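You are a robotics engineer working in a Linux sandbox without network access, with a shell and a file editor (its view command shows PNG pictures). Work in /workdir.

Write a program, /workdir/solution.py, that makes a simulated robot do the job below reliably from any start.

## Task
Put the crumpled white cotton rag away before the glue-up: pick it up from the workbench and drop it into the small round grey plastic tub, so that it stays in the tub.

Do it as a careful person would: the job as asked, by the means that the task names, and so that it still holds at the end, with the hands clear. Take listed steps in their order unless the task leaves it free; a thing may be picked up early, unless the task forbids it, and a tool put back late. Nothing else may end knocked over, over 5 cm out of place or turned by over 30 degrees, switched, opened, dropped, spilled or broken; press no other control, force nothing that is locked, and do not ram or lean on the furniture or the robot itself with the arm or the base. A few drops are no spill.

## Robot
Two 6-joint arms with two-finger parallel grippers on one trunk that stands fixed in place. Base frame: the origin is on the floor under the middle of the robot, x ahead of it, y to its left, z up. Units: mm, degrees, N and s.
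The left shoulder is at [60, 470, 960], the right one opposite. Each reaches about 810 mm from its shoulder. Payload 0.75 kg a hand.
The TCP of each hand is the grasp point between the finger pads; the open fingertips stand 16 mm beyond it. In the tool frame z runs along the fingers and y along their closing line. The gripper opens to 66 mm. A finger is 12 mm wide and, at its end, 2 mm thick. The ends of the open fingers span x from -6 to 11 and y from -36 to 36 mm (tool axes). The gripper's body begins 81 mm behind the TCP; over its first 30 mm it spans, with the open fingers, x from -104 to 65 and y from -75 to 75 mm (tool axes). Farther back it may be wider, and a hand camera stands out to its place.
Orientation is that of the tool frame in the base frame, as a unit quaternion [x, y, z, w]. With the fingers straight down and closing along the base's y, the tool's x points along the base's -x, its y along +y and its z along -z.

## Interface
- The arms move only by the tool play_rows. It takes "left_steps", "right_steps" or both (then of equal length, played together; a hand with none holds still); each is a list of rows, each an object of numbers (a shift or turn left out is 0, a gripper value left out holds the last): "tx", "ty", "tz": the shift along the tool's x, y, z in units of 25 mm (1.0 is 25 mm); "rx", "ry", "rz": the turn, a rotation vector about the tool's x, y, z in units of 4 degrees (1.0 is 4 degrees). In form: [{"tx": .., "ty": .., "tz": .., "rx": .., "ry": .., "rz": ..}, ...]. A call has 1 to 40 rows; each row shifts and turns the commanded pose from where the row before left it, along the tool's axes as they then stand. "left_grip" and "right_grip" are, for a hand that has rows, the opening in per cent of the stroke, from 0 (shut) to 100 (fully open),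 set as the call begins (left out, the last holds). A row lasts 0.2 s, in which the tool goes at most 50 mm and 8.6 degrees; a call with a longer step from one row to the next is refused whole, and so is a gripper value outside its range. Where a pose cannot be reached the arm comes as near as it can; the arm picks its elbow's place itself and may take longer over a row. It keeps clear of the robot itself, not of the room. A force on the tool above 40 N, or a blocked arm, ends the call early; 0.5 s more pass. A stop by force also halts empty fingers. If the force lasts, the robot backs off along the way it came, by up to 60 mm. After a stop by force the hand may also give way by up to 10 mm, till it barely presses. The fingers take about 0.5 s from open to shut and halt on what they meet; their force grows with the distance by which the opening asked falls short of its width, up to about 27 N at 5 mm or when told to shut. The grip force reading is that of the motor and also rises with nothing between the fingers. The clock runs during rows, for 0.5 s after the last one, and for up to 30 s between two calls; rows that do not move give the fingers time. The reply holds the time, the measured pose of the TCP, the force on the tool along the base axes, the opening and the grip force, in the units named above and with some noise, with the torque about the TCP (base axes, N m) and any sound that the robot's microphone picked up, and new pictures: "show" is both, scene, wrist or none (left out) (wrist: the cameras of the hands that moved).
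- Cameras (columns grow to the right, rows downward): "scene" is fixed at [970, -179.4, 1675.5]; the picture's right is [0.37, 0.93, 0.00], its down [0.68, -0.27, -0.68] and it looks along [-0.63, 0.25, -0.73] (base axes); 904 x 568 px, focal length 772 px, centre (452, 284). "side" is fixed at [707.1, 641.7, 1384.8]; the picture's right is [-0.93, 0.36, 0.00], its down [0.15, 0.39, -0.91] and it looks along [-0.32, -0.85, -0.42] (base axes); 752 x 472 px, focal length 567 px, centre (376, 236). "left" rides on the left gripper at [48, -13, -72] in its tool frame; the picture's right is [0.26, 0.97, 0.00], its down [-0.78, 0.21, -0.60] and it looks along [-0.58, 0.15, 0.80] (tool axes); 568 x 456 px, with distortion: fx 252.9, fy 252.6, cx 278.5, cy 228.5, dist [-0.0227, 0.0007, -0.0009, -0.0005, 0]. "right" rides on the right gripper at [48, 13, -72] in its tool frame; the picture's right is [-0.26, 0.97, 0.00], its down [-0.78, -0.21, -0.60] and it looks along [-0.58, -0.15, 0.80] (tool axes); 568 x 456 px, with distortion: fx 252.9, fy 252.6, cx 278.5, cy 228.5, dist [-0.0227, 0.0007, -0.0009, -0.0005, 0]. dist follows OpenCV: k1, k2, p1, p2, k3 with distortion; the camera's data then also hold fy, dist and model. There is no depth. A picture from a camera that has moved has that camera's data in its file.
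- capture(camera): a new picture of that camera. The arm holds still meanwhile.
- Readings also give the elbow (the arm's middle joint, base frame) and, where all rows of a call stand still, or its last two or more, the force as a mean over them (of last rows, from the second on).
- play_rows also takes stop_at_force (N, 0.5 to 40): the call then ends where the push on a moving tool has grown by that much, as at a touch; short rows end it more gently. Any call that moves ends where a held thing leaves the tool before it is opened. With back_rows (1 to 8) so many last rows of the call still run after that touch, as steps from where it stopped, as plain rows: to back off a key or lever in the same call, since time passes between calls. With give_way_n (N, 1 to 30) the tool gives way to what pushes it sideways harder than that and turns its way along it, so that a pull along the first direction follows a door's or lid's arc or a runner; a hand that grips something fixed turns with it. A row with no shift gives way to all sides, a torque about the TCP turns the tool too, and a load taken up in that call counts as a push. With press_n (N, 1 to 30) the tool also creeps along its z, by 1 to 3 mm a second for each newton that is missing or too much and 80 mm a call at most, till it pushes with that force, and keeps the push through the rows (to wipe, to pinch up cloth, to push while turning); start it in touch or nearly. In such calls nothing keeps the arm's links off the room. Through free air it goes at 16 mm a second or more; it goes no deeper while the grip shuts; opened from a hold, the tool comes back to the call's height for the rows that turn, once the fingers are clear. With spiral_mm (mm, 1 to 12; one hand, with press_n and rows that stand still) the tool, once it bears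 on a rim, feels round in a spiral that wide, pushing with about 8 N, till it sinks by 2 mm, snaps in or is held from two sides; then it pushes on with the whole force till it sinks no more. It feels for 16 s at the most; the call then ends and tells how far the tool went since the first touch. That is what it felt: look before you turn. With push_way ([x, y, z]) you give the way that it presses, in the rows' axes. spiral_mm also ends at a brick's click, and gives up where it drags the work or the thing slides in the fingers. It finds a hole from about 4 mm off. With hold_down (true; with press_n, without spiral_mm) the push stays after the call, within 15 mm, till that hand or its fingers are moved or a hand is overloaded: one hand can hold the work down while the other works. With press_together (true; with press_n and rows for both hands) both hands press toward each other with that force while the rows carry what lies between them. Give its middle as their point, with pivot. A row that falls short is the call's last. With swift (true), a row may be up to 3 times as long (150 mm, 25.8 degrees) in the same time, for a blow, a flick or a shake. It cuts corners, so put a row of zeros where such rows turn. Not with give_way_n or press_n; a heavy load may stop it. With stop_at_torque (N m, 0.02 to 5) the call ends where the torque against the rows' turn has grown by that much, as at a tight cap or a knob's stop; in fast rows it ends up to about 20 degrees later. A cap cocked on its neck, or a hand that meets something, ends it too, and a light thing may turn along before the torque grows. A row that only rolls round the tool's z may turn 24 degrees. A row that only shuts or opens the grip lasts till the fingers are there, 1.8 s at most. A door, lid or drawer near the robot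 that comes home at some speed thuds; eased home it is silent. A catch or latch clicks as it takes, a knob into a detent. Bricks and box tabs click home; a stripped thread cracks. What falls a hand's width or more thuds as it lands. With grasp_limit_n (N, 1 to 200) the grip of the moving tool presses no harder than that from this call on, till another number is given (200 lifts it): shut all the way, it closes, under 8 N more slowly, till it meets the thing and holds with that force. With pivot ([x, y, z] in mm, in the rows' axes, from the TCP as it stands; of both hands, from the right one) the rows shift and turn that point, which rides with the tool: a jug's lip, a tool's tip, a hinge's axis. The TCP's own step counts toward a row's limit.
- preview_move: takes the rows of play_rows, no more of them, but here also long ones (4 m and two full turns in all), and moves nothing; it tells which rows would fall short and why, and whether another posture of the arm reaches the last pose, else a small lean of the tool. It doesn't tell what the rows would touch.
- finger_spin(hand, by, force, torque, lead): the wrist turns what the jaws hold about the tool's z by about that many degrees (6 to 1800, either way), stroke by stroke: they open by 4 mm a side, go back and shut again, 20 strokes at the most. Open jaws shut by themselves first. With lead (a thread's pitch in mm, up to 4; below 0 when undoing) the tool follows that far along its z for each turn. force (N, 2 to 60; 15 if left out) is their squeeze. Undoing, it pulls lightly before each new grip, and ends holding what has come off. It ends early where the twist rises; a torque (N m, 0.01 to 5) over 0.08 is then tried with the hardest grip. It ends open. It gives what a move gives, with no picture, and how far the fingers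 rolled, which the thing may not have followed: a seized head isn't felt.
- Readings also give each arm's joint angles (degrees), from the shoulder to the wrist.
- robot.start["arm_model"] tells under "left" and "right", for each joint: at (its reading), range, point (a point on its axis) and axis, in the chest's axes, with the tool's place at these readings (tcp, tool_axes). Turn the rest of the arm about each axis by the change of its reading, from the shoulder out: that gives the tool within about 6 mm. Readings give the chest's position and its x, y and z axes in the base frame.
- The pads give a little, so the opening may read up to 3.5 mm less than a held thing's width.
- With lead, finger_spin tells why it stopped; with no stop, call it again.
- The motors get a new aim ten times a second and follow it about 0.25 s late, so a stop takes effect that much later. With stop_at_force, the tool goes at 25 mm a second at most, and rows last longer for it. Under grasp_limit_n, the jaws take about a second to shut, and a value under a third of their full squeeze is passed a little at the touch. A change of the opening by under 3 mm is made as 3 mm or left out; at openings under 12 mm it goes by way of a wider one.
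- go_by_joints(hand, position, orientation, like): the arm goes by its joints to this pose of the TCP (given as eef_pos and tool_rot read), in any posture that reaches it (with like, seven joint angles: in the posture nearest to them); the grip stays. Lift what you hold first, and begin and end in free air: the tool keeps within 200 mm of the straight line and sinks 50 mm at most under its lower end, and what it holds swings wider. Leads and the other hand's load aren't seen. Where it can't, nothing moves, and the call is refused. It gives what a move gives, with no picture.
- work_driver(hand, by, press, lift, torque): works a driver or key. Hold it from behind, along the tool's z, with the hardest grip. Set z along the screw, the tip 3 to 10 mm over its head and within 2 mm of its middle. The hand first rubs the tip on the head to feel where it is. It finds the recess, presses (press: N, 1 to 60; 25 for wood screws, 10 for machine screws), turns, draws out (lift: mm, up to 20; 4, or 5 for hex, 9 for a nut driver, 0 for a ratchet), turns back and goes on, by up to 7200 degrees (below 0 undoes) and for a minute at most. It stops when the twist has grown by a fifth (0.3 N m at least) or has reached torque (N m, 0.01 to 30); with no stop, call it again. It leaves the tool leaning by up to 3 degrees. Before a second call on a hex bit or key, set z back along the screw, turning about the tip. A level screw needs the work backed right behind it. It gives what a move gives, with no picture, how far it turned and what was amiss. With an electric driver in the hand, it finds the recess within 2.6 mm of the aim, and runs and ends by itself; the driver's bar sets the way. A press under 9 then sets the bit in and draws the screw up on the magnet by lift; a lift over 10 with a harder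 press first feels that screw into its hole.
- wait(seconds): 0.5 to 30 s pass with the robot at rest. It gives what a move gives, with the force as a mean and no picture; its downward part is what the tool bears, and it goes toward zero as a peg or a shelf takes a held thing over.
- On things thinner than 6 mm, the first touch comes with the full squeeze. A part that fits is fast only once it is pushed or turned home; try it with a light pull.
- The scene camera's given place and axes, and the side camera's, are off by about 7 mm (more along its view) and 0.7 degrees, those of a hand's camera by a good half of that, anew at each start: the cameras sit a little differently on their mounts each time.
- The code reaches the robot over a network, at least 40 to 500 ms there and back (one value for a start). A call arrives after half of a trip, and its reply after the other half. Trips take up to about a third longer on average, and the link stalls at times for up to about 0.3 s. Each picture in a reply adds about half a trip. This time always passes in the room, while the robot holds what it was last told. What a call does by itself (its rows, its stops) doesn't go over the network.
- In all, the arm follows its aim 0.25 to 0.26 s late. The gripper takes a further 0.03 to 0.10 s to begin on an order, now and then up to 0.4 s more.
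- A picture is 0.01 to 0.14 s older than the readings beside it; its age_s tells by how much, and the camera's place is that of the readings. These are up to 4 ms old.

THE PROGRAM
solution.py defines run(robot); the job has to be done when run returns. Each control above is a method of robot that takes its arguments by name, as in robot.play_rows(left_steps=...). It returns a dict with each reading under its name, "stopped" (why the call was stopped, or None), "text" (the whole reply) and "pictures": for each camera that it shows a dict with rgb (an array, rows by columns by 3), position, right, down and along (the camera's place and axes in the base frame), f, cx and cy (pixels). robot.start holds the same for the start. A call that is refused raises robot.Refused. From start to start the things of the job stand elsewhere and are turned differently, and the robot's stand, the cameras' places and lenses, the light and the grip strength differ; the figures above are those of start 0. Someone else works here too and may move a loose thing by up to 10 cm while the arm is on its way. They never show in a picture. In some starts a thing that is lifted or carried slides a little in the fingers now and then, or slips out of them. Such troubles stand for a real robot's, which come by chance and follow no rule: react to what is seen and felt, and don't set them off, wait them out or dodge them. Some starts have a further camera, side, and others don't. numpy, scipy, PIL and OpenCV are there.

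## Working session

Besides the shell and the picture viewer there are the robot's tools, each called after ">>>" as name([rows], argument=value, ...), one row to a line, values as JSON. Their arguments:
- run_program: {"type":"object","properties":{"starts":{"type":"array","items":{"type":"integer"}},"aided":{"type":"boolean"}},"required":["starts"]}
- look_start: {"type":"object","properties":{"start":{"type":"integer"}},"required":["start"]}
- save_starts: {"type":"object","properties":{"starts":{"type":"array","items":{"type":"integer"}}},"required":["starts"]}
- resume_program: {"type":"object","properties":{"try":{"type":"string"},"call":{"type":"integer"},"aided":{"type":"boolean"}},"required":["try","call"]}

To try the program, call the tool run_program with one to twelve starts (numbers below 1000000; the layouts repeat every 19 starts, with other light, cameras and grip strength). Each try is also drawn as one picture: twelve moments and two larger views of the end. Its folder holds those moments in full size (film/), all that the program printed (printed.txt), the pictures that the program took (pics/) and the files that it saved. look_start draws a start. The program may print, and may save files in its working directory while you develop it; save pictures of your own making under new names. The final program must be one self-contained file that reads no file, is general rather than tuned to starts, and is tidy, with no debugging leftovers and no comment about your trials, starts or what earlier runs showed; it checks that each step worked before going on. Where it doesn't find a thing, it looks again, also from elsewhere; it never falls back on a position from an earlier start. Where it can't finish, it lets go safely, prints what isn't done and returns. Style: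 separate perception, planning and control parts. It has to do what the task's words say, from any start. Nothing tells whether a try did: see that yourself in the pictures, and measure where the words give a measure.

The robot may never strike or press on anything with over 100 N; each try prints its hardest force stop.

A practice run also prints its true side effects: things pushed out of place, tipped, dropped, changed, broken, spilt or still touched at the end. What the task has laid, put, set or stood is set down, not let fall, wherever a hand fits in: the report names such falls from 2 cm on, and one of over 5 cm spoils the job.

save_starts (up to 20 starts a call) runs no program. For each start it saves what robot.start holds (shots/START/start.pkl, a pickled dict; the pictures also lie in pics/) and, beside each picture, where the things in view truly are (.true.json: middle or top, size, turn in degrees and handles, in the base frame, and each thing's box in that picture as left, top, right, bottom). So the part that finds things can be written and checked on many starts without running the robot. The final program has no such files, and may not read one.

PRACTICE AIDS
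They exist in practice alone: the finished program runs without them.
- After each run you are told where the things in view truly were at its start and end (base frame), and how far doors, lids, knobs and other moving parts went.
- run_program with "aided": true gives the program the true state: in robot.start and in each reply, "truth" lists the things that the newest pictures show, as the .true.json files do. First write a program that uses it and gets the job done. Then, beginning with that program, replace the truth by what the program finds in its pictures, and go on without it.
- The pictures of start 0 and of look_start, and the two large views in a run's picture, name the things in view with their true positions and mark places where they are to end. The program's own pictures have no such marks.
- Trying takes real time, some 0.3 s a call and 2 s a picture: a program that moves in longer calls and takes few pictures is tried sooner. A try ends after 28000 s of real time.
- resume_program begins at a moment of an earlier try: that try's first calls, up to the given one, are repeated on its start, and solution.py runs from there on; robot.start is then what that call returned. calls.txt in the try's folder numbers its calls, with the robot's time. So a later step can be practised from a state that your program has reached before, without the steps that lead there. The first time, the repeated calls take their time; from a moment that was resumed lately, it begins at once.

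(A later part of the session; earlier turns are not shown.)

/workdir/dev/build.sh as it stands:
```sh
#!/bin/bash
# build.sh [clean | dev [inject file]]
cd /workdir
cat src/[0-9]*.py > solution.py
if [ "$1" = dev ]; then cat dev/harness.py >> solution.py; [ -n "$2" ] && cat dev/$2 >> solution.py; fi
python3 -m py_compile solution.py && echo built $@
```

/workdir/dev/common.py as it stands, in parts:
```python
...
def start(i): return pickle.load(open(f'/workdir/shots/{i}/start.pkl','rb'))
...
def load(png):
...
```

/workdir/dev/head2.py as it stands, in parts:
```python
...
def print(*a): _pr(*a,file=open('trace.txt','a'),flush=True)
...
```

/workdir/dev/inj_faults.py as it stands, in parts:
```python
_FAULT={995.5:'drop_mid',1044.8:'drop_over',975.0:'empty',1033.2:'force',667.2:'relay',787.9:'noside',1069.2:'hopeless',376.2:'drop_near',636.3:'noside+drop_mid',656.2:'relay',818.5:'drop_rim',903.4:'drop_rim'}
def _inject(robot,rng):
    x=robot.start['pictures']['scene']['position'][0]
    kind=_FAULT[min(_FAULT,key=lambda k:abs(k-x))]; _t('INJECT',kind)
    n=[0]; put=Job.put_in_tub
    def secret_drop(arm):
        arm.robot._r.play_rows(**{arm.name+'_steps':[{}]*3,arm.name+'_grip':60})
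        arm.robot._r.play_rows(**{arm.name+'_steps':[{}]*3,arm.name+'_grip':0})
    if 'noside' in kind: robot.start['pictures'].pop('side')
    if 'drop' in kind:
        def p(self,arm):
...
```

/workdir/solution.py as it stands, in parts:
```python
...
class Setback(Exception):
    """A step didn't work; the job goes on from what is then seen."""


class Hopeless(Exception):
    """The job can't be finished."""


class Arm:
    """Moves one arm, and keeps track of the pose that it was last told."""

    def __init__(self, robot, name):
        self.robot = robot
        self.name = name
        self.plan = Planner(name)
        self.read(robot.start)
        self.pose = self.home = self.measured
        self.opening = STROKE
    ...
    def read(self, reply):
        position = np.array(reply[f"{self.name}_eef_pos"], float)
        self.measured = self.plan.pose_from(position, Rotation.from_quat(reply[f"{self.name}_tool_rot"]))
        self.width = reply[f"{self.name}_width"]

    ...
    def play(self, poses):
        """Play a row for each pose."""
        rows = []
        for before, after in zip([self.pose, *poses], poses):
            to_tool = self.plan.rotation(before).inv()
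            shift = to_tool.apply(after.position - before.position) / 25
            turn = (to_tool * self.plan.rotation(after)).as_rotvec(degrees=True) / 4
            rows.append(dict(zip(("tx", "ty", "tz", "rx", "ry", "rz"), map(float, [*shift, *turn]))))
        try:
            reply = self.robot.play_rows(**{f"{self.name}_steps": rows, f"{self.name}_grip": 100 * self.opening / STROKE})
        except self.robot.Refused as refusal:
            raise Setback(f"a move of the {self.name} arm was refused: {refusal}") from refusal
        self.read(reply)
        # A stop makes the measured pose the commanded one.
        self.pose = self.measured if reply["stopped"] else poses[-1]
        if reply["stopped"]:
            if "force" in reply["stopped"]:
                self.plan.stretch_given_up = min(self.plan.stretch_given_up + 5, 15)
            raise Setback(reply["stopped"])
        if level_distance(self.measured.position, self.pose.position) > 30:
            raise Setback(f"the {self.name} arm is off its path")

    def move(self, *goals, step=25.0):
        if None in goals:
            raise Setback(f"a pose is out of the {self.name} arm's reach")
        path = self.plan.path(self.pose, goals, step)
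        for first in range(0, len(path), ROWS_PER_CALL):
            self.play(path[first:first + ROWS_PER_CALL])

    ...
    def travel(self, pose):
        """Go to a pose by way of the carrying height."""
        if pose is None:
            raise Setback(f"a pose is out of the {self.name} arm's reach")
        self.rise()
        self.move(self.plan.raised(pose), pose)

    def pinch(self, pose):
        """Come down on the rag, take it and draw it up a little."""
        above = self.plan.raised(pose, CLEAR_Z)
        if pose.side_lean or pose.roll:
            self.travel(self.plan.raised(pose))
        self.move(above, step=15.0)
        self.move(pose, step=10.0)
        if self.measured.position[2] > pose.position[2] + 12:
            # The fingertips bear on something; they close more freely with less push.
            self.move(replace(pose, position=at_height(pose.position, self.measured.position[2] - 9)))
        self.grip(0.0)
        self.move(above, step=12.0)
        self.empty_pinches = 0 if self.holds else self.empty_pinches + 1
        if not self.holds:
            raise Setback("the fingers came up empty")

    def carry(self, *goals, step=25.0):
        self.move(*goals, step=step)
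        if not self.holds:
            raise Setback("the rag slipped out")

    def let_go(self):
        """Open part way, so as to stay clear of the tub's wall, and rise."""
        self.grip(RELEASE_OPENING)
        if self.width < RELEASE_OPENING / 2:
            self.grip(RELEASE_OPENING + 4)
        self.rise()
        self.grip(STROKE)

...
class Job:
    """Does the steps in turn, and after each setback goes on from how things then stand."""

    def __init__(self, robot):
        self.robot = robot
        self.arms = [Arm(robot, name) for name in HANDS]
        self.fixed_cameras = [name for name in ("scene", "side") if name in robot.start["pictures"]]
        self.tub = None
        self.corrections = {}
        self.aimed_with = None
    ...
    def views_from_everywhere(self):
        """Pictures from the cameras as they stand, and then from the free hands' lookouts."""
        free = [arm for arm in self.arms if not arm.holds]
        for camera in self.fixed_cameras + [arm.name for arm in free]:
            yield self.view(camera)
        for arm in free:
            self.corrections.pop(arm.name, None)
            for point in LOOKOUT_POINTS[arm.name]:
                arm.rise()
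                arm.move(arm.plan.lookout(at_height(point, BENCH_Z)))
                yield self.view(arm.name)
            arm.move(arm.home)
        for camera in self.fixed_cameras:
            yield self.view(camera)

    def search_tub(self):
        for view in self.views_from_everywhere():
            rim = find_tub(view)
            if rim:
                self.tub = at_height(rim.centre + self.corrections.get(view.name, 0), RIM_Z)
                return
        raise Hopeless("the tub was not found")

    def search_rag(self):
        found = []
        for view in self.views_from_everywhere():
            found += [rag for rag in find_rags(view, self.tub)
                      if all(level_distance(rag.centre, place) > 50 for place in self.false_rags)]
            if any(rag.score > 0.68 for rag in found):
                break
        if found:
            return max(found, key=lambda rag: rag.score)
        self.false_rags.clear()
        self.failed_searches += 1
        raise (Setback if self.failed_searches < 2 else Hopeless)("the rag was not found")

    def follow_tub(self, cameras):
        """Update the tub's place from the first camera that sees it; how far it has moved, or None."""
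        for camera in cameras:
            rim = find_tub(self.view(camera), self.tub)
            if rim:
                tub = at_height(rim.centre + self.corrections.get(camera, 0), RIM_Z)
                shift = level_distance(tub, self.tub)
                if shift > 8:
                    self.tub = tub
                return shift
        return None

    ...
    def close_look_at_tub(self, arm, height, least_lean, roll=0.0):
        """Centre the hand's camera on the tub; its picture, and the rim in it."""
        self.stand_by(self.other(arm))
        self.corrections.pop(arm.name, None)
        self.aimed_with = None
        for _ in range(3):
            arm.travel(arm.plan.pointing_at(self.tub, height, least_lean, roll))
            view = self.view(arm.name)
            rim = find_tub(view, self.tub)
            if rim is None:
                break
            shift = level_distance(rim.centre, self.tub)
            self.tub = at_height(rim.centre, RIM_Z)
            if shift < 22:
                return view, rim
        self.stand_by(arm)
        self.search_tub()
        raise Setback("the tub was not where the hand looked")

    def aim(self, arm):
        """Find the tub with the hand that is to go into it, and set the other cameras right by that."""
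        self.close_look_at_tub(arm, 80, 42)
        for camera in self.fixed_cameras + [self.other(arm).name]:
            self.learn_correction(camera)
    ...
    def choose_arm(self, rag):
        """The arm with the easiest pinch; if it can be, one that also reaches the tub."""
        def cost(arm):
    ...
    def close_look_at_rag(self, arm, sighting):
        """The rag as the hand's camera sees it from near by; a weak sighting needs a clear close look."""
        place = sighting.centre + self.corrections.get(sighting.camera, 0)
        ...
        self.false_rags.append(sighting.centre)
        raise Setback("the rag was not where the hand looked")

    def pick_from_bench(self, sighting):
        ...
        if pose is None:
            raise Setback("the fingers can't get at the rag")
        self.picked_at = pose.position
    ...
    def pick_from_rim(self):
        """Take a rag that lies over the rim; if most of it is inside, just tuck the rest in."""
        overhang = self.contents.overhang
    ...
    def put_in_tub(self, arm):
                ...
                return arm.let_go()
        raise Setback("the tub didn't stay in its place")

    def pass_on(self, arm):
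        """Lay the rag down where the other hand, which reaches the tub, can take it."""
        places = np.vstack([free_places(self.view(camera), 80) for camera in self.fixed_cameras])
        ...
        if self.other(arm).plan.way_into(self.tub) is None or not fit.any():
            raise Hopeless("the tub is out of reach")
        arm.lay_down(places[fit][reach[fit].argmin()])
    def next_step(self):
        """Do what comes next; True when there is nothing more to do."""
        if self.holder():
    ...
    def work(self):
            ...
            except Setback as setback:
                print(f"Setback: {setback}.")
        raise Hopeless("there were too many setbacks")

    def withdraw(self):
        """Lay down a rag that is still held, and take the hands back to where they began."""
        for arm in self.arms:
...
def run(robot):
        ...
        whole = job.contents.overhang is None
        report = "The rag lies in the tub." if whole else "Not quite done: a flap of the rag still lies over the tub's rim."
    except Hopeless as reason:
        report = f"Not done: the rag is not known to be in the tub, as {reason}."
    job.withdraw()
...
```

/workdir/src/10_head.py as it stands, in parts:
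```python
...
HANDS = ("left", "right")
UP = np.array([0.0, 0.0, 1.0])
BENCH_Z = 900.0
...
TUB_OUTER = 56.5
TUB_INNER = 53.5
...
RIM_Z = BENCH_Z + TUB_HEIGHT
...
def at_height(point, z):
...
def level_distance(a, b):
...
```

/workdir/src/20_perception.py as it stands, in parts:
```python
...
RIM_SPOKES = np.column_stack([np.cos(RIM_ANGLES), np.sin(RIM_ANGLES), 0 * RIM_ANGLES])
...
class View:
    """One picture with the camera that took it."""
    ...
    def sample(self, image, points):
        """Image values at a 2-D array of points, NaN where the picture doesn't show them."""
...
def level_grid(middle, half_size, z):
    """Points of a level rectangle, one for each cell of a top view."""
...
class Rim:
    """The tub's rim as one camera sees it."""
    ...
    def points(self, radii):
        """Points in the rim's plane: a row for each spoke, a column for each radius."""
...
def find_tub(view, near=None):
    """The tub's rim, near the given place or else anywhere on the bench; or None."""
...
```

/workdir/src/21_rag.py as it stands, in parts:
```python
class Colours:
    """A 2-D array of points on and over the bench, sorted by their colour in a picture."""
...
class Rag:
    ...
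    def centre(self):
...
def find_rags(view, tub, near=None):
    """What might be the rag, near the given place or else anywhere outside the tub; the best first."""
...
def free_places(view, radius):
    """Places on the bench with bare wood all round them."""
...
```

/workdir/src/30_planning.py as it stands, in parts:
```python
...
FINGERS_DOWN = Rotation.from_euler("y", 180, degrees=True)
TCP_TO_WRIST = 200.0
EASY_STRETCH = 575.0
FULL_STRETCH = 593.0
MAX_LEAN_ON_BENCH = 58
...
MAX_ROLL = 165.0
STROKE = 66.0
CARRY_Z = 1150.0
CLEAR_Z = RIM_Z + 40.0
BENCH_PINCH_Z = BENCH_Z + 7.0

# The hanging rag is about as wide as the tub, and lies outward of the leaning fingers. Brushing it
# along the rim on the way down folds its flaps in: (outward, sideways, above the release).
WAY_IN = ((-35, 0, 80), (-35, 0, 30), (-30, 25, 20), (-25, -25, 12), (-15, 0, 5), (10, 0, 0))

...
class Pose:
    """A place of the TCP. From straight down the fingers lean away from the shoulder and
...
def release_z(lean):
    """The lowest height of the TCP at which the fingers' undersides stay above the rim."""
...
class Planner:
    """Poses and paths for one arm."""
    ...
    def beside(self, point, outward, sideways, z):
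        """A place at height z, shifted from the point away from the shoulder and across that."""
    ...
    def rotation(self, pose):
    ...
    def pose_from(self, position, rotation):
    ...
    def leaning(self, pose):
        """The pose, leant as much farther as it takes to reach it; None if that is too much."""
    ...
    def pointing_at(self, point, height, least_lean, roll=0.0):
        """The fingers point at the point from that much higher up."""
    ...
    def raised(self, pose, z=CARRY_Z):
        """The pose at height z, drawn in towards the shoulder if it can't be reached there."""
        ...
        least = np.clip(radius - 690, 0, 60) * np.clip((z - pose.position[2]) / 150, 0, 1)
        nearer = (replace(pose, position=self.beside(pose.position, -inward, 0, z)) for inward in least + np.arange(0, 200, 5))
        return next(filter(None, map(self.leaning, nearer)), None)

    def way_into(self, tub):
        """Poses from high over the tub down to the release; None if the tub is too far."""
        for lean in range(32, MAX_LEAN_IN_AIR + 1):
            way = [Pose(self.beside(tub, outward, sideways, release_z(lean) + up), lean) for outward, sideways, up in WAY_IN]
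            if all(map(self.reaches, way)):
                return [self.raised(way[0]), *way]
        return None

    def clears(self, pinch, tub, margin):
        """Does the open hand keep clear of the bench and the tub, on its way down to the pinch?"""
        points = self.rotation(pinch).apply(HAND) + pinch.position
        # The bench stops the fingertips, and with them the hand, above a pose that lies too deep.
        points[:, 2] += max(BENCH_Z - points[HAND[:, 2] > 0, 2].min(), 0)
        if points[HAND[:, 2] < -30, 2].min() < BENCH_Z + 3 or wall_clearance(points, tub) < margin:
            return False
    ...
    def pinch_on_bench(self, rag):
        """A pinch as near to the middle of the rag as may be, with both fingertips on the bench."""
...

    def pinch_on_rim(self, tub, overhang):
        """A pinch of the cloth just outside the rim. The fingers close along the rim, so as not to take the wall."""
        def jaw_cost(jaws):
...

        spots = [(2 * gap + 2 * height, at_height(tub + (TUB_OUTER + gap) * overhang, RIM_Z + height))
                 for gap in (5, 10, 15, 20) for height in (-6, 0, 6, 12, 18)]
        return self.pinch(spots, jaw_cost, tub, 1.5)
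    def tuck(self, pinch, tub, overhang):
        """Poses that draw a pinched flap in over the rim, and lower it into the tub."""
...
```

```bash
cd /workdir; cp -r src dev/src_015
cat > src/22_contents.py <<'E'


@dataclass
class Contents:
    """The share of the tub's mouth that shows sharp folds, and the way from its middle to cloth across the rim."""
    folds: float = 0.0
    overhang: np.ndarray | None = None

    @property
    def filled(self):
        return self.folds > 0.16

    @property
    def has_cloth(self):
        return self.folds > 0.06


def covered_spokes(view, rim):
    """Where cloth lies across the rim: the picture gets no woodier from inside to outside, and either
    the rim's thin line is missing or both sides are white."""
    inside, outside = rim.points(TUB_INNER - np.arange(2, 8)), rim.points(TUB_OUTER + np.arange(4, 10))
    warmer, brighter = ((view.sample(image, outside) - view.sample(image, inside)).mean(axis=1)
                        for image in (view.warmth, view.log_grey))

    profile = view.sample(view.woodiness, rim.points(np.arange(TUB_INNER - 10, TUB_OUTER + 10.1, 0.5)))
    fine, coarse = (ndimage.gaussian_filter1d(profile, sigma, axis=1, order=1) for sigma in (1.5, 5))
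    line = np.abs(ndimage.median_filter(np.nan_to_num(fine - coarse), (5, 1), mode="wrap")[:, 14:-14]).max(axis=1)

    within, beyond = np.arange(TUB_INNER - 15, TUB_INNER - 2, 2), np.arange(TUB_OUTER + 4, TUB_OUTER + 80, 2)
    colours = Colours(view, rim.points(np.r_[within, beyond]))
    edge = slice(len(within), len(within) + 3)
    white = (colours.whiteness[:, :len(within)].mean(axis=1) > 0.7) & (colours.tone[:, edge].mean(axis=1) < -0.07)
    not_a_finger = colours.whiteness[:, edge].mean(axis=1) > 0.4
    return (warmer < 0.06) & (brighter < 0.5) & not_a_finger & ((line < 0.01) | white)


def look_into(view, rim):
    """Judge a picture taken from above the tub."""
    mouth = level_grid(rim.centre, (TUB_INNER, TUB_INNER), rim.centre[2])
    slope = np.hypot(*np.gradient(cv2.GaussianBlur(view.sample(view.log_grey, mouth), (0, 0), 0.7)))
    folds = np.mean(slope[level_distance(mouth, rim.centre) < TUB_INNER - 9] > 0.15)
    covered = ndimage.uniform_filter1d(covered_spokes(view, rim).astype(float), 7, mode="wrap")
    if covered.max() < 0.7:
        return Contents(folds)
    return Contents(folds, RIM_SPOKES[ndimage.gaussian_filter1d(covered, 3, mode="wrap").argmax()])
E
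cat > dev/t_set2.py <<'E'
from common import *
exec(''.join(open(f).read() for f in sorted(glob.glob('/workdir/src/[12]*.py'))))
S=pickle.load(open('set_in.pkl','rb')); RM=pickle.load(open('rims.pkl','rb'))
lab={**{i:'EMPTY' for i in (49,52,54,56,58,60,62,64)},**{i:'DRAPE' for i in (0,1,2,3,6,39,42,46,55,63,66)},**{i:'flap' for i in (7,9,10,11,13,14,33,34,35,36,37,38,51)}}
out={}
for i,s in enumerate(S):
    v=View(s['cam'],s['pic']); rim=Rim(*RM[i]); c=look_into(v,rim)
    out.setdefault(lab.get(i,'in'),[]).append("%d/%.2f"%(round(7*ndimage.uniform_filter1d(covered_spokes(v,rim).astype(float),7,mode='wrap').max()),c.folds))
for k,o in out.items(): print(k,*o)
E
cd dev; python3 t_set2.py
cd /workdir; python3 - <<'E'
s=open('src/30_planning.py').read()
def rep(a,b):
    global s
    assert s.count(a)==1,a
    s=s.replace(a,b)
rep('''TCP_TO_WRIST = 200.0
''','''TCP_TO_WRIST = 200.0
TCP_TO_TIPS = 16.0
''')
rep('''BENCH_PINCH_Z = BENCH_Z + 7.0
''','''BENCH_PINCH_Z = BENCH_Z + 7.0
ARM_GAP = 170.0
''')
rep('''# The hanging rag is about as wide as the tub, and lies outward of the leaning fingers. Brushing it
# along the rim on the way down folds its flaps in: (outward, sideways, above the release).
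WAY_IN = ((-35, 0, 80), (-35, 0, 30), (-30, 25, 20), (-25, -25, 12), (-15, 0, 5), (10, 0, 0))''',
'''# The hanging rag is about as wide as the tub. Brushing it along the rim on the way down folds its
# flaps in. The fingertips' places from the tub's middle: (outward, sideways, above the release).
WAY_IN = ((-28, 0, 80), (-28, 0, 30), (-23, 25, 20), (-18, -25, 12), (-8, 0, 5), (17, 0, 0))''')
rep('''            way = [Pose(self.beside(tub, outward, sideways, release_z(lean) + up), lean) for outward, sideways, up in WAY_IN]
''','''            tips = TCP_TO_TIPS * np.sin(np.radians(lean))
            way = [Pose(self.beside(tub, outward - tips, sideways, release_z(lean) + up), lean)
                   for outward, sideways, up in WAY_IN]
''')
rep('''        nearer = (replace(pose, position=self.beside(pose.position, -inward, 0, z)) for inward in least + np.arange(0, 200, 5))
        return next(filter(None, map(self.leaning, nearer)), None)
''','''        nearer = (replace(pose, position=self.beside(pose.position, -inward, 0, z))
                  for inward in least + np.arange(0, 200, 5))
        return next(filter(None, map(self.leaning, nearer)), None)

    def way_up(self, pose):
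        """Poses straight up until clear of the tub, and on to the carrying height; none if high enough."""
        heights = [z for z, below in ((CLEAR_Z, CLEAR_Z), (CARRY_Z, RIM_Z + 130)) if pose.position[2] < below]
        return [self.raised(pose, z) for z in heights]

    def aside(self):
        """Straight ahead of the shoulder, out of the other arm's way."""
        return Pose(at_height(self.shoulder + (280, 0, 0), CARRY_Z))

    def footprint(self, poses):
        """Points along the arm at these poses, as seen from above."""
        return np.vstack([np.linspace(self.shoulder, pose.position, 20) for pose in poses])
''')
rep('''    def pinch_on_rim(self, tub, overhang):
        """A pinch of the cloth just outside the rim. The fingers close along the rim, so as not to take the wall."""''',
'''    def pinch_on_rim(self, tub, overhang, depth):
        """A pinch of the cloth just outside the rim, and so much lower than that.
        The fingers close along the rim, so as not to take the wall."""''')
rep('''        spots = [(2 * gap + 2 * height, at_height(tub + (TUB_OUTER + gap) * overhang, RIM_Z + height))
                 for gap in (5, 10, 15, 20) for height in (-6, 0, 6, 12, 18)]''',
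'''        spots = [(2 * gap + 2 * height, at_height(tub + (TUB_OUTER + gap) * overhang, RIM_Z + height - depth))
                 for gap in np.arange(5, 21 + depth / 2, 5) for height in (-6, 0, 6, 12, 18)]''')
open('src/30_planning.py','w').write(s)
E
cat > src/40_control.py <<'E'


# ------------------------------------------------------------------- control

ROWS_PER_CALL = 40
MAX_ROUNDS = 18
MAX_RIM_TRIES = 4
MAX_TUB_PUSH = 28.0
CLEAR_RAG_SCORE = 0.68
RELEASE_OPENING = 42.0
LOOKOUT_POINTS = {"left": ((680, 150), (520, -60), (520, 330)), "right": ((520, -60), (680, 100), (620, -280))}


class Setback(Exception):
    """A step didn't work; the job goes on from what is then seen."""


class Hopeless(Exception):
    """The job can't be finished."""


class Camera:
    """A camera, and the shift, if known, that brings its places into line with the working hand's."""

    def __init__(self, robot, name):
        self.robot = robot
        self.name = name
        self.correction = None

    def view(self):
        return View(self.name, self.robot.capture(camera=self.name)["pictures"][self.name])

    def corrected(self, place):
        return place if self.correction is None else place + self.correction

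    def align(self, tub):
        rim = find_tub(self.view(), tub)
        self.correction = tub - rim.centre if rim and level_distance(rim.centre, tub) < 70 else None


class Arm:
    """Moves one arm, and keeps track of the pose that it was last told."""

    def __init__(self, robot, name):
        self.robot = robot
        self.name = name
        self.plan = Planner(name)
        self.camera = Camera(robot, name)
        self.mate = None
        self.read(robot.start)
        self.pose = self.home = self.measured
        self.opening = STROKE
        self.empty_pinches = 0

    def read(self, reply):
        position = np.array(reply[f"{self.name}_eef_pos"], float)
        self.measured = self.plan.pose_from(position, Rotation.from_quat(reply[f"{self.name}_tool_rot"]))
        self.width = reply[f"{self.name}_width"]

    @property
    def holds(self):
        return self.opening == 0 and self.width > 0.7

    def play(self, poses):
        """Play a row for each pose."""
        rows = []
        for before, after in zip([self.pose, *poses], poses):
            to_tool = self.plan.rotation(before).inv()
            shift = to_tool.apply(after.position - before.position) / 25
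            turn = (to_tool * self.plan.rotation(after)).as_rotvec(degrees=True) / 4
            rows.append(dict(zip(("tx", "ty", "tz", "rx", "ry", "rz"), map(float, [*shift, *turn]))))
        order = {f"{self.name}_steps": rows, f"{self.name}_grip": 100 * self.opening / STROKE}
        try:
            reply = self.robot.play_rows(**order)
        except self.robot.Refused as refusal:
            raise Setback(f"a move of the {self.name} arm was refused: {refusal}") from refusal
        self.read(reply)
        self.pose = poses[-1]
        if reply["stopped"]:
            self.take_stop(reply)
        if level_distance(self.measured.position, self.pose.position) > 30:
            self.pose = self.measured
            raise Setback(f"the {self.name} arm is off its path")

    def take_stop(self, reply):
        """A stop makes the measured pose the commanded one, for each arm that it concerns."""
        self.pose = self.measured
        if "other arm" in reply["stopped"]:
            self.mate.read(reply)
            self.mate.pose = self.mate.measured
        elif "force" in reply["stopped"]:
            self.plan.stretch_given_up = min(self.plan.stretch_given_up + 5, 15)
        raise Setback(reply["stopped"])

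    def move(self, *goals, step=25.0, right_of_way=True):
        """Go through the goals; the other arm is sent aside first if it is in the way."""
        if None in goals:
            raise Setback(f"a pose is out of the {self.name} arm's reach")
        path = self.plan.path(self.pose, goals, step)
        if path and right_of_way:
            theirs = self.mate.plan.footprint([self.mate.pose])
            if level_distance(self.plan.footprint(path)[:, None], theirs).min() < ARM_GAP:
                self.mate.move(*self.mate.plan.way_up(self.mate.pose), self.mate.plan.aside(), right_of_way=False)
        for first in range(0, len(path), ROWS_PER_CALL):
            self.camera.correction = None
            self.play(path[first:first + ROWS_PER_CALL])

    def grip(self, opening):
        self.opening = opening
        self.play([self.pose] * 2)

    def rise(self):
        self.move(*self.plan.way_up(self.pose), step=16.0)

    def travel(self, pose):
        """Go to a pose by way of the carrying height."""
        self.rise()
        self.move(pose and self.plan.raised(pose), pose)

    def stand_by(self, tub):
        """Wait well back from the tub, with it in view."""
        lookout = self.plan.lookout(tub)
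        if np.linalg.norm(lookout.position - self.pose.position) > 25 or self.pose.roll or self.pose.side_lean:
            self.rise()
            self.move(lookout)

    def pinch(self, pose):
        """From over the rag: come down on it, take it and draw it up a little."""
        above = self.plan.raised(pose, CLEAR_Z)
        if pose.side_lean or pose.roll or level_distance(pose.position, self.pose.position) > 150:
            self.rise()
            self.move(self.plan.raised(pose))
        self.move(above, step=15.0)
        self.move(pose, step=10.0)
        if self.measured.position[2] > pose.position[2] + 12:
            # The fingertips bear on something; they close more freely with less push.
            self.move(replace(pose, position=at_height(pose.position, self.measured.position[2] - 9)))
        self.grip(0.0)
        self.move(above, step=12.0)
        self.empty_pinches = 0 if self.holds else self.empty_pinches + 1
        if not self.holds:
            raise Setback("the fingers came up empty")

    def carry(self, *goals, step=25.0):
        self.move(*goals, step=step)
        if not self.holds:
            raise Setback("the rag slipped out")

    def let_go(self):
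        """Open part way, so as to stay clear of the tub's wall, and rise."""
        self.grip(RELEASE_OPENING)
        if self.width < RELEASE_OPENING / 2:
            self.grip(RELEASE_OPENING + 4)
        self.rise()
        self.grip(STROKE)

    def lay_down(self, place):
        pose = self.plan.leaning(Pose(at_height(place, BENCH_Z + 40)))
        self.rise()
        self.carry(pose and self.plan.raised(pose))
        self.carry(pose, step=12.0)
        self.let_go()


class Job:
    """Does the steps in turn, and after each setback goes on from how things then stand."""

    def __init__(self, robot):
        self.arms = left, right = [Arm(robot, name) for name in HANDS]
        left.mate, right.mate = right, left
        self.fixed_cameras = [Camera(robot, name) for name in ("scene", "side") if name in robot.start["pictures"]]
        self.cameras = {camera.name: camera for camera in [*self.fixed_cameras, left.camera, right.camera]}
        self.tub = None
        self.contents = Contents()
        self.aimed_with = None
        self.picked_at = None
        self.false_rags = []
        self.failed_searches = 0
        self.tub_at_rim_tries = []

    def holder(self):
        return next((arm for arm in self.arms if arm.holds), None)

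    def nearest_arm(self, place):
        return min(self.arms, key=lambda arm: level_distance(place, arm.plan.shoulder))

    def views_from_everywhere(self):
        """Pictures from the cameras as they stand, and then from the free hands' lookouts."""
        free = [arm for arm in self.arms if not arm.holds]
        for camera in self.fixed_cameras + [arm.camera for arm in free]:
            yield camera.view()
        for arm in free:
            for point in LOOKOUT_POINTS[arm.name]:
                arm.rise()
                arm.move(arm.plan.lookout(at_height(point, BENCH_Z)))
                yield arm.camera.view()
            arm.move(arm.plan.aside())
        for camera in self.fixed_cameras:
            yield camera.view()

    def search_tub(self):
        for view in self.views_from_everywhere():
            rim = find_tub(view)
            if rim:
                self.tub = at_height(self.cameras[view.name].corrected(rim.centre), RIM_Z)
                return
        raise Hopeless("the tub was not found")

    def search_rag(self):
        found = []
        for view in self.views_from_everywhere():
            found += [rag for rag in find_rags(view, self.tub)
                      if all(level_distance(rag.centre, place) > 50 for place in self.false_rags)]
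            if any(rag.score > CLEAR_RAG_SCORE for rag in found):
                break
        if found:
            return max(found, key=lambda rag: rag.score)
        self.false_rags.clear()
        self.failed_searches += 1
        raise (Setback if self.failed_searches < 2 else Hopeless)("the rag was not found")

    def rag_in_plain_sight(self):
        return any(rag.score > CLEAR_RAG_SCORE for camera in self.fixed_cameras
                   for rag in find_rags(camera.view(), self.tub))

    def follow_tub(self):
        """Update the tub's place from the first camera that sees it; how far it has moved, or None."""
        aligned = [self.cameras[name] for name in ("scene", *HANDS, "side")
                   if name in self.cameras and self.cameras[name].correction is not None]
        for camera in aligned or self.fixed_cameras:
            rim = find_tub(camera.view(), self.tub)
            if rim:
                tub = at_height(camera.corrected(rim.centre), RIM_Z)
                shift = level_distance(tub, self.tub)
                if shift > 8:
                    self.tub = tub
                return shift
        return None

    def close_look_at_tub(self, arm, height, least_lean, roll=0.0):
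        """Centre the hand's camera on the tub; its picture, and the rim in it."""
        arm.mate.stand_by(self.tub)
        self.aimed_with = None
        for _ in range(3):
            arm.travel(arm.plan.pointing_at(self.tub, height, least_lean, roll))
            view = arm.camera.view()
            rim = find_tub(view, self.tub)
            if rim is None:
                break
            shift = level_distance(rim.centre, self.tub)
            self.tub = at_height(rim.centre, RIM_Z)
            if shift < 22:
                return view, rim
        arm.stand_by(self.tub)
        self.search_tub()
        raise Setback("the tub was not where the hand looked")

    def aim(self, arm):
        """Find the tub with the hand that is to go into it, and set the other cameras right by that."""
        self.close_look_at_tub(arm, 80, 42)
        for camera in [*self.fixed_cameras, arm.mate.camera]:
            camera.align(self.tub)
        self.aimed_with = arm

    def inspect(self):
        self.follow_tub()
        arm = self.nearest_arm(self.tub)
        roll = MAX_ROLL if arm.name == "right" else -MAX_ROLL
        self.contents = look_into(*self.close_look_at_tub(arm, 165, 14, roll))

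    def choose_arm(self, rag):
        """The arm with the easiest pinch; if it can be, one that also reaches the tub."""
        def cost(arm):
            way = arm.plan.way_into(self.tub)
            return arm.plan.pinch_on_bench(rag)[1] + (0.3 * way[-1].lean if way else 100)

        costs = [cost(arm) for arm in self.arms]
        return self.arms[np.argmin(costs)] if np.isfinite(min(costs)) else self.nearest_arm(rag.centre)

    def close_look_at_rag(self, arm, sighting):
        """The rag as the hand's camera sees it from near by; a weak sighting needs a clear close look."""
        place = sighted = self.cameras[sighting.camera].corrected(sighting.centre)
        for height in (90, 120, 90, 160):
            arm.travel(arm.plan.pointing_at(place, height, 40))
            self.follow_tub()
            rags = [rag for rag in find_rags(arm.camera.view(), self.tub, place)
                    if level_distance(rag.centre, sighted) < 140 and rag.score + sighting.score > 1.05]
            if rags:
                rag = max(rags, key=lambda rag: rag.score - level_distance(rag.centre, place) / 250)
                if level_distance(rag.centre, place) < 35:
                    return rag
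                place = rag.centre
        self.false_rags.append(sighting.centre)
        raise Setback("the rag was not where the hand looked")

    def pick_from_bench(self, sighting):
        arm = self.choose_arm(sighting)
        if self.aimed_with is not arm and arm.plan.way_into(self.tub):
            self.aim(arm)
        arm.mate.stand_by(self.tub)
        pose, _ = arm.plan.pinch_on_bench(self.close_look_at_rag(arm, sighting))
        if pose is None:
            raise Setback("the fingers can't get at the rag")
        self.picked_at = pose.position
        arm.pinch(replace(pose, position=pose.position - min(4 * arm.empty_pinches, 12) * UP))

    def may_work_at_rim(self):
        """Each try at the rim can nudge the light tub, which has to stay in its place."""
        places = self.tub_at_rim_tries
        return not places or (len(places) < MAX_RIM_TRIES and level_distance(places[0], self.tub) < MAX_TUB_PUSH)

    def pick_from_rim(self):
        """Take a rag that lies over the rim; if most of it is inside, just tuck the rest in."""
        self.tub_at_rim_tries.append(self.tub)
        overhang = self.contents.overhang
        depth = min(sum(arm.empty_pinches for arm in self.arms), 2) * (10 if self.contents.filled else 22)
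        arm = min(self.arms, key=lambda arm: arm.plan.pinch_on_rim(self.tub, overhang, depth)[1])
        self.aim(arm)
        pose, _ = arm.plan.pinch_on_rim(self.tub, overhang, depth)
        if pose is None:
            raise Setback("the fingers can't get at the rag")
        arm.travel(arm.plan.raised(pose))
        arm.pinch(pose)
        if self.contents.filled:
            arm.carry(*arm.plan.tuck(pose, self.tub, overhang), step=10.0)
            arm.let_go()

    def put_in_tub(self, arm):
        helper = arm.mate
        arm.rise()
        for _ in range(5):
            helper.stand_by(self.tub)
            if helper.camera.correction is None:
                helper.camera.align(self.tub)
            way = arm.plan.way_into(self.tub)
            if way is None:
                return self.pass_on(arm)
            arm.carry(way[0])
            shift = self.follow_tub()
            if shift is None:
                arm.carry(arm.plan.lookout(self.tub))
                self.search_tub()
            elif shift <= 8:
                arm.carry(way[1], step=15.0)
                arm.carry(*way[2:], step=8.0)
                return arm.let_go()
        raise Setback("the tub didn't stay in its place")

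    def pass_on(self, arm):
        """Lay the rag down where the other hand, which reaches the tub, can take it."""
        places = np.vstack([free_places(camera.view(), 80) for camera in self.fixed_cameras])
        reach = np.maximum(*(level_distance(places, each.plan.shoulder) for each in self.arms))
        fit = (level_distance(places, self.tub) > 190) & (reach < 740)
        if arm.mate.plan.way_into(self.tub) is None or not fit.any():
            raise Hopeless("the tub is out of reach")
        arm.lay_down(places[fit][reach[fit].argmin()])

    def next_step(self):
        """Do what comes next; True when there is nothing more to do."""
        if self.holder():
            self.put_in_tub(self.holder())
            return False
        for arm in self.arms:
            arm.rise()
            if arm.opening != STROKE:
                arm.grip(STROKE)
        if self.tub is None:
            self.search_tub()
        if self.picked_at is not None:
            self.inspect()
            if self.contents.overhang is not None and self.may_work_at_rim():
                self.pick_from_rim()
                return False
            if self.contents.filled:
                return True
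            for arm in self.arms:
                arm.stand_by(self.tub)
            if self.contents.has_cloth and not self.rag_in_plain_sight():
                return True
        self.pick_from_bench(self.search_rag())
        return False

    def work(self):
        for _ in range(MAX_ROUNDS):
            try:
                if self.next_step():
                    return
            except Setback as setback:
                print(f"Setback: {setback}.")
        raise Hopeless("there were too many setbacks")

    def withdraw(self):
        """Lay down a rag that is still held, and take the hands back to where they began."""
        for arm in self.arms:
            for _ in range(3):
                try:
                    if arm.holds:
                        arm.lay_down(self.picked_at)
                    arm.rise()
                    arm.opening = STROKE
                    arm.move(arm.home)
                    break
                except Setback as setback:
                    print(f"Setback: {setback}.")


def run(robot):
    job = Job(robot)
    try:
        job.work()
        if job.contents.overhang is None:
            report = "The rag lies in the tub."
        else:
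            report = "Not quite done: part of the rag still lies over the tub's rim."
    except Hopeless as reason:
        report = f"Not done: the rag is not known to be in the tub, as {reason}."
    job.withdraw()
    print(report)
E
python3 - <<'E'
s=open('/workdir/dev/inj_faults.py').read()
s=s.replace("903.4:'drop_rim'}","903.4:'drop_rim',934.2:'relay',1324.1:'drop_over',1058.9:'drop_rim',712.6:'drop_over',788.6:'drop_rim',987.1:'drop_near',917.3:'drop_over',669.5:'drop_rim'}")
open('/workdir/dev/inj_faults.py','w').write(s)
E
dev/build.sh dev inj_faults.py
```

```text
DRAPE 7/0.07 7/0.05 6/0.10 2/0.05 7/0.30 7/0.09 7/0.09 7/0.06 7/0.14 7/0.07 7/0.08
in 1/0.27 3/0.18 0/0.32 0/0.29 0/0.27 0/0.27 3/0.12 0/0.19 0/0.27 0/0.20 0/0.31 0/0.28 0/0.27 0/0.27 0/0.30 0/0.25 0/0.26 0/0.23 0/0.17 0/0.29 2/0.27 0/0.25 0/0.21 0/0.33 0/0.32 0/0.26 0/0.36 0/0.16 0/0.26 0/0.31 0/0.36 0/0.21 0/0.29 0/0.21 0/0.34 0/0.21
flap 5/0.21 7/0.23 7/0.24 4/0.25 7/0.33 5/0.29 7/0.21 7/0.21 7/0.18 7/0.21 7/0.22 0/0.25 6/0.13
EMPTY 0/0.00 0/0.00 0/0.00 0/0.03 0/0.00 0/0.00 0/0.00 0/0.00
built dev inj_faults.py
```

>>> run_program(starts=[41,44,45,51,52,54,55,56,57,58,43,47], aided=true)

```text
start 41: the program ran to its end; ended at 64 s after 32 calls; force stops 0; side effects: none; picture: runs/018_start41/film.png
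truly, at the start (base frame, mm): cotton rag middle [684.0, 117.0, 910.0], its own corners [[767.0, 98.0, 901.0], [660.0, 56.0, 901.0], [625.0, 63.0, 903.0], [651.0, 153.0, 901.0]], 44% lying open; duct end cap middle [515.0, -73.0, 933.0], turned 174.0 degrees; tape measure middle [600.0, -300.0, 933.0], turned -140.0 degrees
truly, at the end (base frame, mm): cotton rag middle [498.0, -59.0, 931.0], its own corners [[565.0, -63.0, 927.0], [470.0, -110.0, 964.0], [462.0, -95.0, 981.0], [501.0, -22.0, 957.0]], 28% lying open; duct end cap middle [515.0, -73.0, 933.0], turned 174.0 degrees; tape measure middle [600.0, -300.0, 933.0], turned -140.0 degrees
Setback: the rag slipped out.
The rag lies in the tub.

start 44: the program ran to its end; ended at 218 s after 106 calls; force stops 1, the hardest at 40 N; side effects: none; picture: runs/018_start44/film.png
truly, at the start (base frame, mm): cotton rag middle [684.0, 67.0, 910.0], its own corners [[767.0, 48.0, 901.0], [660.0, 5.0, 901.0], [625.0, 12.0, 903.0], [651.0, 103.0, 901.0]], 44% lying open; duct end cap middle [583.0, -62.0, 933.0], turned -98.0 degrees
truly, at the end (base frame, mm): cotton rag middle [599.0, -56.0, 946.0], its own corners [[603.0, -108.0, 927.0], [596.0, -69.0, 905.0], [537.0, -91.0, 914.0], [585.0, -2.0, 963.0]], 28% lying open; duct end cap middle [569.0, -51.0, 933.0], turned -98.0 degrees
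Setback: stopped in row 14 (left hand): the force on the tool passed its limit at 40 N (the readings are from after the stop); the commanded pose is now the measured one.
Setback: the fingers came up empty.
Setback: the fingers can't get at the rag.
Setback: the fingers came up empty.
Setback: the fingers can't get at the rag.
Not quite done: part of the rag still lies over the tub's rim.

start 45: the program ran to its end; ended at 124 s after 56 calls; force stops 0; side effects: none; picture: runs/018_start45/film.png
truly, at the start (base frame, mm): cotton rag middle [684.0, 167.0, 910.0], its own corners [[767.0, 148.0, 901.0], [660.0, 105.0, 901.0], [625.0, 112.0, 903.0], [651.0, 203.0, 901.0]], 44% lying open; duct end cap middle [437.0, -113.0, 933.0], turned -30.0 degrees; tape measure middle [600.0, -250.0, 933.0], turned -140.0 degrees
truly, at the end (base frame, mm): cotton rag middle [436.0, -111.0, 917.0], its own corners [[427.0, -85.0, 905.0], [417.0, -72.0, 905.0], [403.0, -76.0, 920.0], [453.0, -93.0, 946.0]], 25% lying open; duct end cap middle [437.0, -113.0, 933.0], turned -30.0 degrees; tape measure middle [600.0, -250.0, 933.0], turned -140.0 degrees
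The rag lies in the tub.

start 51: the program ran to its end; ended at 649 s after 330 calls; force stops 0; side effects: none; picture: runs/018_start51/film.png
truly, at the start (base frame, mm): cotton rag middle [734.0, 167.0, 910.0], its own corners [[817.0, 148.0, 901.0], [710.0, 106.0, 901.0], [675.0, 113.0, 903.0], [701.0, 203.0, 901.0]], 44% lying open; duct end cap middle [501.0, -116.0, 933.0], turned -178.0 degrees
truly, at the end (base frame, mm): cotton rag middle [416.0, 92.0, 911.0], its own corners [[424.0, 71.0, 901.0], [376.0, 101.0, 901.0], [348.0, 57.0, 902.0], [392.0, 122.0, 913.0]], 35% lying open; duct end cap middle [501.0, -116.0, 933.0], turned -178.0 degrees
Setback: the rag was not where the hand looked.
Setback: the rag was not where the hand looked.
Setback: the rag was not where the hand looked.
Setback: the rag was not found.
Setback: the rag was not where the hand looked.
Setback: the rag was not where the hand looked.
Setback: the rag was not where the hand looked.
Not done: the rag is not known to be in the tub, as the rag was not found.

start 52: the program ran to its end; ended at 116 s after 58 calls; force stops 0; side effects: none; picture: runs/018_start52/film.png
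truly, at the start (base frame, mm): cotton rag middle [684.0, 167.0, 910.0], its own corners [[767.0, 148.0, 901.0], [660.0, 106.0, 901.0], [625.0, 113.0, 903.0], [651.0, 203.0, 901.0]], 44% lying open; duct end cap middle [397.0, -52.0, 933.0], turned -160.0 degrees; glue brush middle [600.0, -570.0, 993.0], turned 179.0 degrees; beech tenon middle [588.0, -456.0, 906.0], turned -46.0 degrees; beech tenon middle [588.0, -496.0, 906.0], turned 12.0 degrees; beech tenon middle [588.0, -423.0, 906.0], turned 93.0 degrees; beech tenon middle [588.0, -529.0, 906.0], turned -27.0 degrees; brush tin middle [600.0, -590.0, 945.0], turned -180.0 degrees; tape measure middle [600.0, -250.0, 933.0], turned -140.0 degrees
truly, at the end (base frame, mm): cotton rag middle [507.0, 39.0, 933.0], its own corners [[496.0, 82.0, 911.0], [520.0, 69.0, 906.0], [528.0, 28.0, 905.0], [485.0, 18.0, 906.0]], 18% lying open; duct end cap middle [501.0, 58.0, 933.0], turned 175.0 degrees; glue brush middle [600.0, -570.0, 993.0], turned 179.0 degrees; beech tenon middle [588.0, -456.0, 906.0], turned -46.0 degrees; beech tenon middle [588.0, -496.0, 906.0], turned 12.0 degrees; beech tenon middle [588.0, -423.0, 906.0], turned 93.0 degrees; beech tenon middle [588.0, -529.0, 906.0], turned -27.0 degrees; brush tin middle [600.0, -590.0, 945.0], turned -180.0 degrees; tape measure middle [600.0, -250.0, 933.0], turned -140.0 degrees; glue dish middle [605.0, -695.0, 916.0], turned 180.0 degrees
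Setback: the rag slipped out.
The rag lies in the tub.

start 54: the program ran to its end; ended at 150 s after 67 calls; force stops 1, the hardest at 40 N; side effects: none; picture: runs/018_start54/film.png
truly, at the start (base frame, mm): cotton rag middle [684.0, 67.0, 910.0], its own corners [[767.0, 48.0, 901.0], [660.0, 5.0, 901.0], [625.0, 12.0, 903.0], [651.0, 103.0, 901.0]], 44% lying open; duct end cap middle [408.0, -145.0, 933.0], turned 39.0 degrees
truly, at the end (base frame, mm): cotton rag middle [409.0, -147.0, 923.0], its own corners [[422.0, -139.0, 905.0], [400.0, -185.0, 905.0], [377.0, -187.0, 948.0], [409.0, -123.0, 915.0]], 25% lying open; duct end cap middle [408.0, -145.0, 933.0], turned 39.0 degrees
Setback: stopped in row 11 (right hand): the force on the tool passed its limit at 40 N (the readings are from after the stop); the commanded pose is now the measured one.
Setback: the fingers came up empty.
The rag lies in the tub.

start 55: the program ran to its end; ended at 57 s after 29 calls; force stops 0; side effects: none; picture: runs/018_start55/film.png
truly, at the start (base frame, mm): cotton rag middle [684.0, 217.0, 910.0], its own corners [[767.0, 198.0, 901.0], [660.0, 156.0, 901.0], [625.0, 163.0, 903.0], [651.0, 253.0, 901.0]], 44% lying open; duct end cap middle [539.0, -76.0, 933.0], turned 85.0 degrees; tape measure middle [600.0, -200.0, 933.0], turned -140.0 degrees
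truly, at the end (base frame, mm): cotton rag middle [529.0, -57.0, 930.0], its own corners [[556.0, -95.0, 942.0], [488.0, -74.0, 916.0], [498.0, -109.0, 950.0], [518.0, -30.0, 973.0]], 22% lying open; duct end cap middle [539.0, -76.0, 933.0], turned 85.0 degrees; tape measure middle [600.0, -200.0, 933.0], turned -140.0 degrees
Setback: the rag slipped out.
The rag lies in the tub.

start 56: the program ran to its end; ended at 202 s after 102 calls; force stops 0; side effects: none; picture: runs/018_start56/film.png
truly, at the start (base frame, mm): cotton rag middle [684.0, 117.0, 910.0], its own corners [[767.0, 98.0, 901.0], [660.0, 55.0, 901.0], [625.0, 62.0, 903.0], [651.0, 153.0, 901.0]], 44% lying open; duct end cap middle [487.0, 39.0, 933.0], turned 38.0 degrees; tape measure middle [600.0, -300.0, 933.0], turned -140.0 degrees
truly, at the end (base frame, mm): cotton rag middle [492.0, 62.0, 937.0], its own corners [[503.0, 95.0, 914.0], [486.0, 84.0, 905.0], [437.0, 56.0, 942.0], [469.0, 22.0, 935.0]], 26% lying open; duct end cap middle [487.0, 39.0, 933.0], turned 38.0 degrees; tape measure middle [600.0, -300.0, 933.0], turned -140.0 degrees
Setback: the rag slipped out.
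Setback: the fingers came up empty.
Setback: the fingers came up empty.
Setback: the fingers came up empty.
Not quite done: part of the rag still lies over the tub's rim.

start 57: the program ran to its end; ended at 57 s after 28 calls; force stops 0; side effects: none; picture: runs/018_start57/film.png
truly, at the start (base frame, mm): cotton rag middle [684.0, 117.0, 910.0], its own corners [[767.0, 98.0, 901.0], [660.0, 56.0, 901.0], [625.0, 63.0, 903.0], [651.0, 153.0, 901.0]], 44% lying open; duct end cap middle [464.0, -127.0, 933.0], turned 42.0 degrees; tape measure middle [600.0, -300.0, 933.0], turned -140.0 degrees
truly, at the end (base frame, mm): cotton rag middle [456.0, -115.0, 920.0], its own corners [[461.0, -121.0, 905.0], [412.0, -140.0, 958.0], [454.0, -160.0, 910.0], [457.0, -86.0, 926.0]], 24% lying open; duct end cap middle [464.0, -127.0, 933.0], turned 43.0 degrees; tape measure middle [600.0, -300.0, 933.0], turned -140.0 degrees
Setback: the rag slipped out.
The rag lies in the tub.

start 58: the program ran to its end; ended at 187 s after 95 calls; force stops 0; side effects: none; picture: runs/018_start58/film.png
truly, at the start (base frame, mm): cotton rag middle [734.0, 167.0, 910.0], its own corners [[817.0, 148.0, 901.0], [710.0, 105.0, 901.0], [675.0, 112.0, 903.0], [701.0, 203.0, 901.0]], 44% lying open; duct end cap middle [513.0, -15.0, 933.0], turned -80.0 degrees
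truly, at the end (base frame, mm): cotton rag middle [499.0, -19.0, 924.0], its own corners [[550.0, -25.0, 905.0], [503.0, 26.0, 913.0], [514.0, 19.0, 943.0], [463.0, -23.0, 912.0]], 23% lying open; duct end cap middle [502.0, -23.0, 933.0], turned -76.0 degrees
Setback: the rag slipped out.
Setback: the fingers came up empty.
Setback: the fingers came up empty.
The rag lies in the tub.

start 43: the program ran to its end; ended at 56 s after 29 calls; force stops 0; side effects: none; picture: runs/018_start43/film.png
truly, at the start (base frame, mm): cotton rag middle [734.0, 167.0, 910.0], its own corners [[817.0, 148.0, 901.0], [710.0, 106.0, 901.0], [675.0, 113.0, 903.0], [701.0, 203.0, 901.0]], 44% lying open; duct end cap middle [503.0, -101.0, 933.0], turned -118.0 degrees
truly, at the end (base frame, mm): cotton rag middle [501.0, -88.0, 933.0], its own corners [[521.0, -119.0, 928.0], [459.0, -83.0, 905.0], [467.0, -131.0, 905.0], [487.0, -81.0, 975.0]], 19% lying open; duct end cap middle [503.0, -101.0, 933.0], turned -118.0 degrees
Setback: the rag slipped out.
The rag lies in the tub.

start 47: the program ran to its end; ended at 115 s after 64 calls; force stops 0; side effects: none; picture: runs/018_start47/film.png
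truly, at the start (base frame, mm): cotton rag middle [734.0, 167.0, 910.0], its own corners [[817.0, 148.0, 901.0], [710.0, 105.0, 901.0], [675.0, 112.0, 903.0], [701.0, 203.0, 901.0]], 44% lying open; duct end cap middle [508.0, -5.0, 933.0], turned 105.0 degrees
truly, at the end (base frame, mm): cotton rag middle [420.0, 45.0, 922.0], its own corners [[403.0, 28.0, 906.0], [379.0, 27.0, 906.0], [415.0, 99.0, 964.0], [415.0, 74.0, 915.0]], 25% lying open; duct end cap middle [412.0, 46.0, 933.0], turned 177.0 degrees
Setback: the rag slipped out.
The rag lies in the tub.
```

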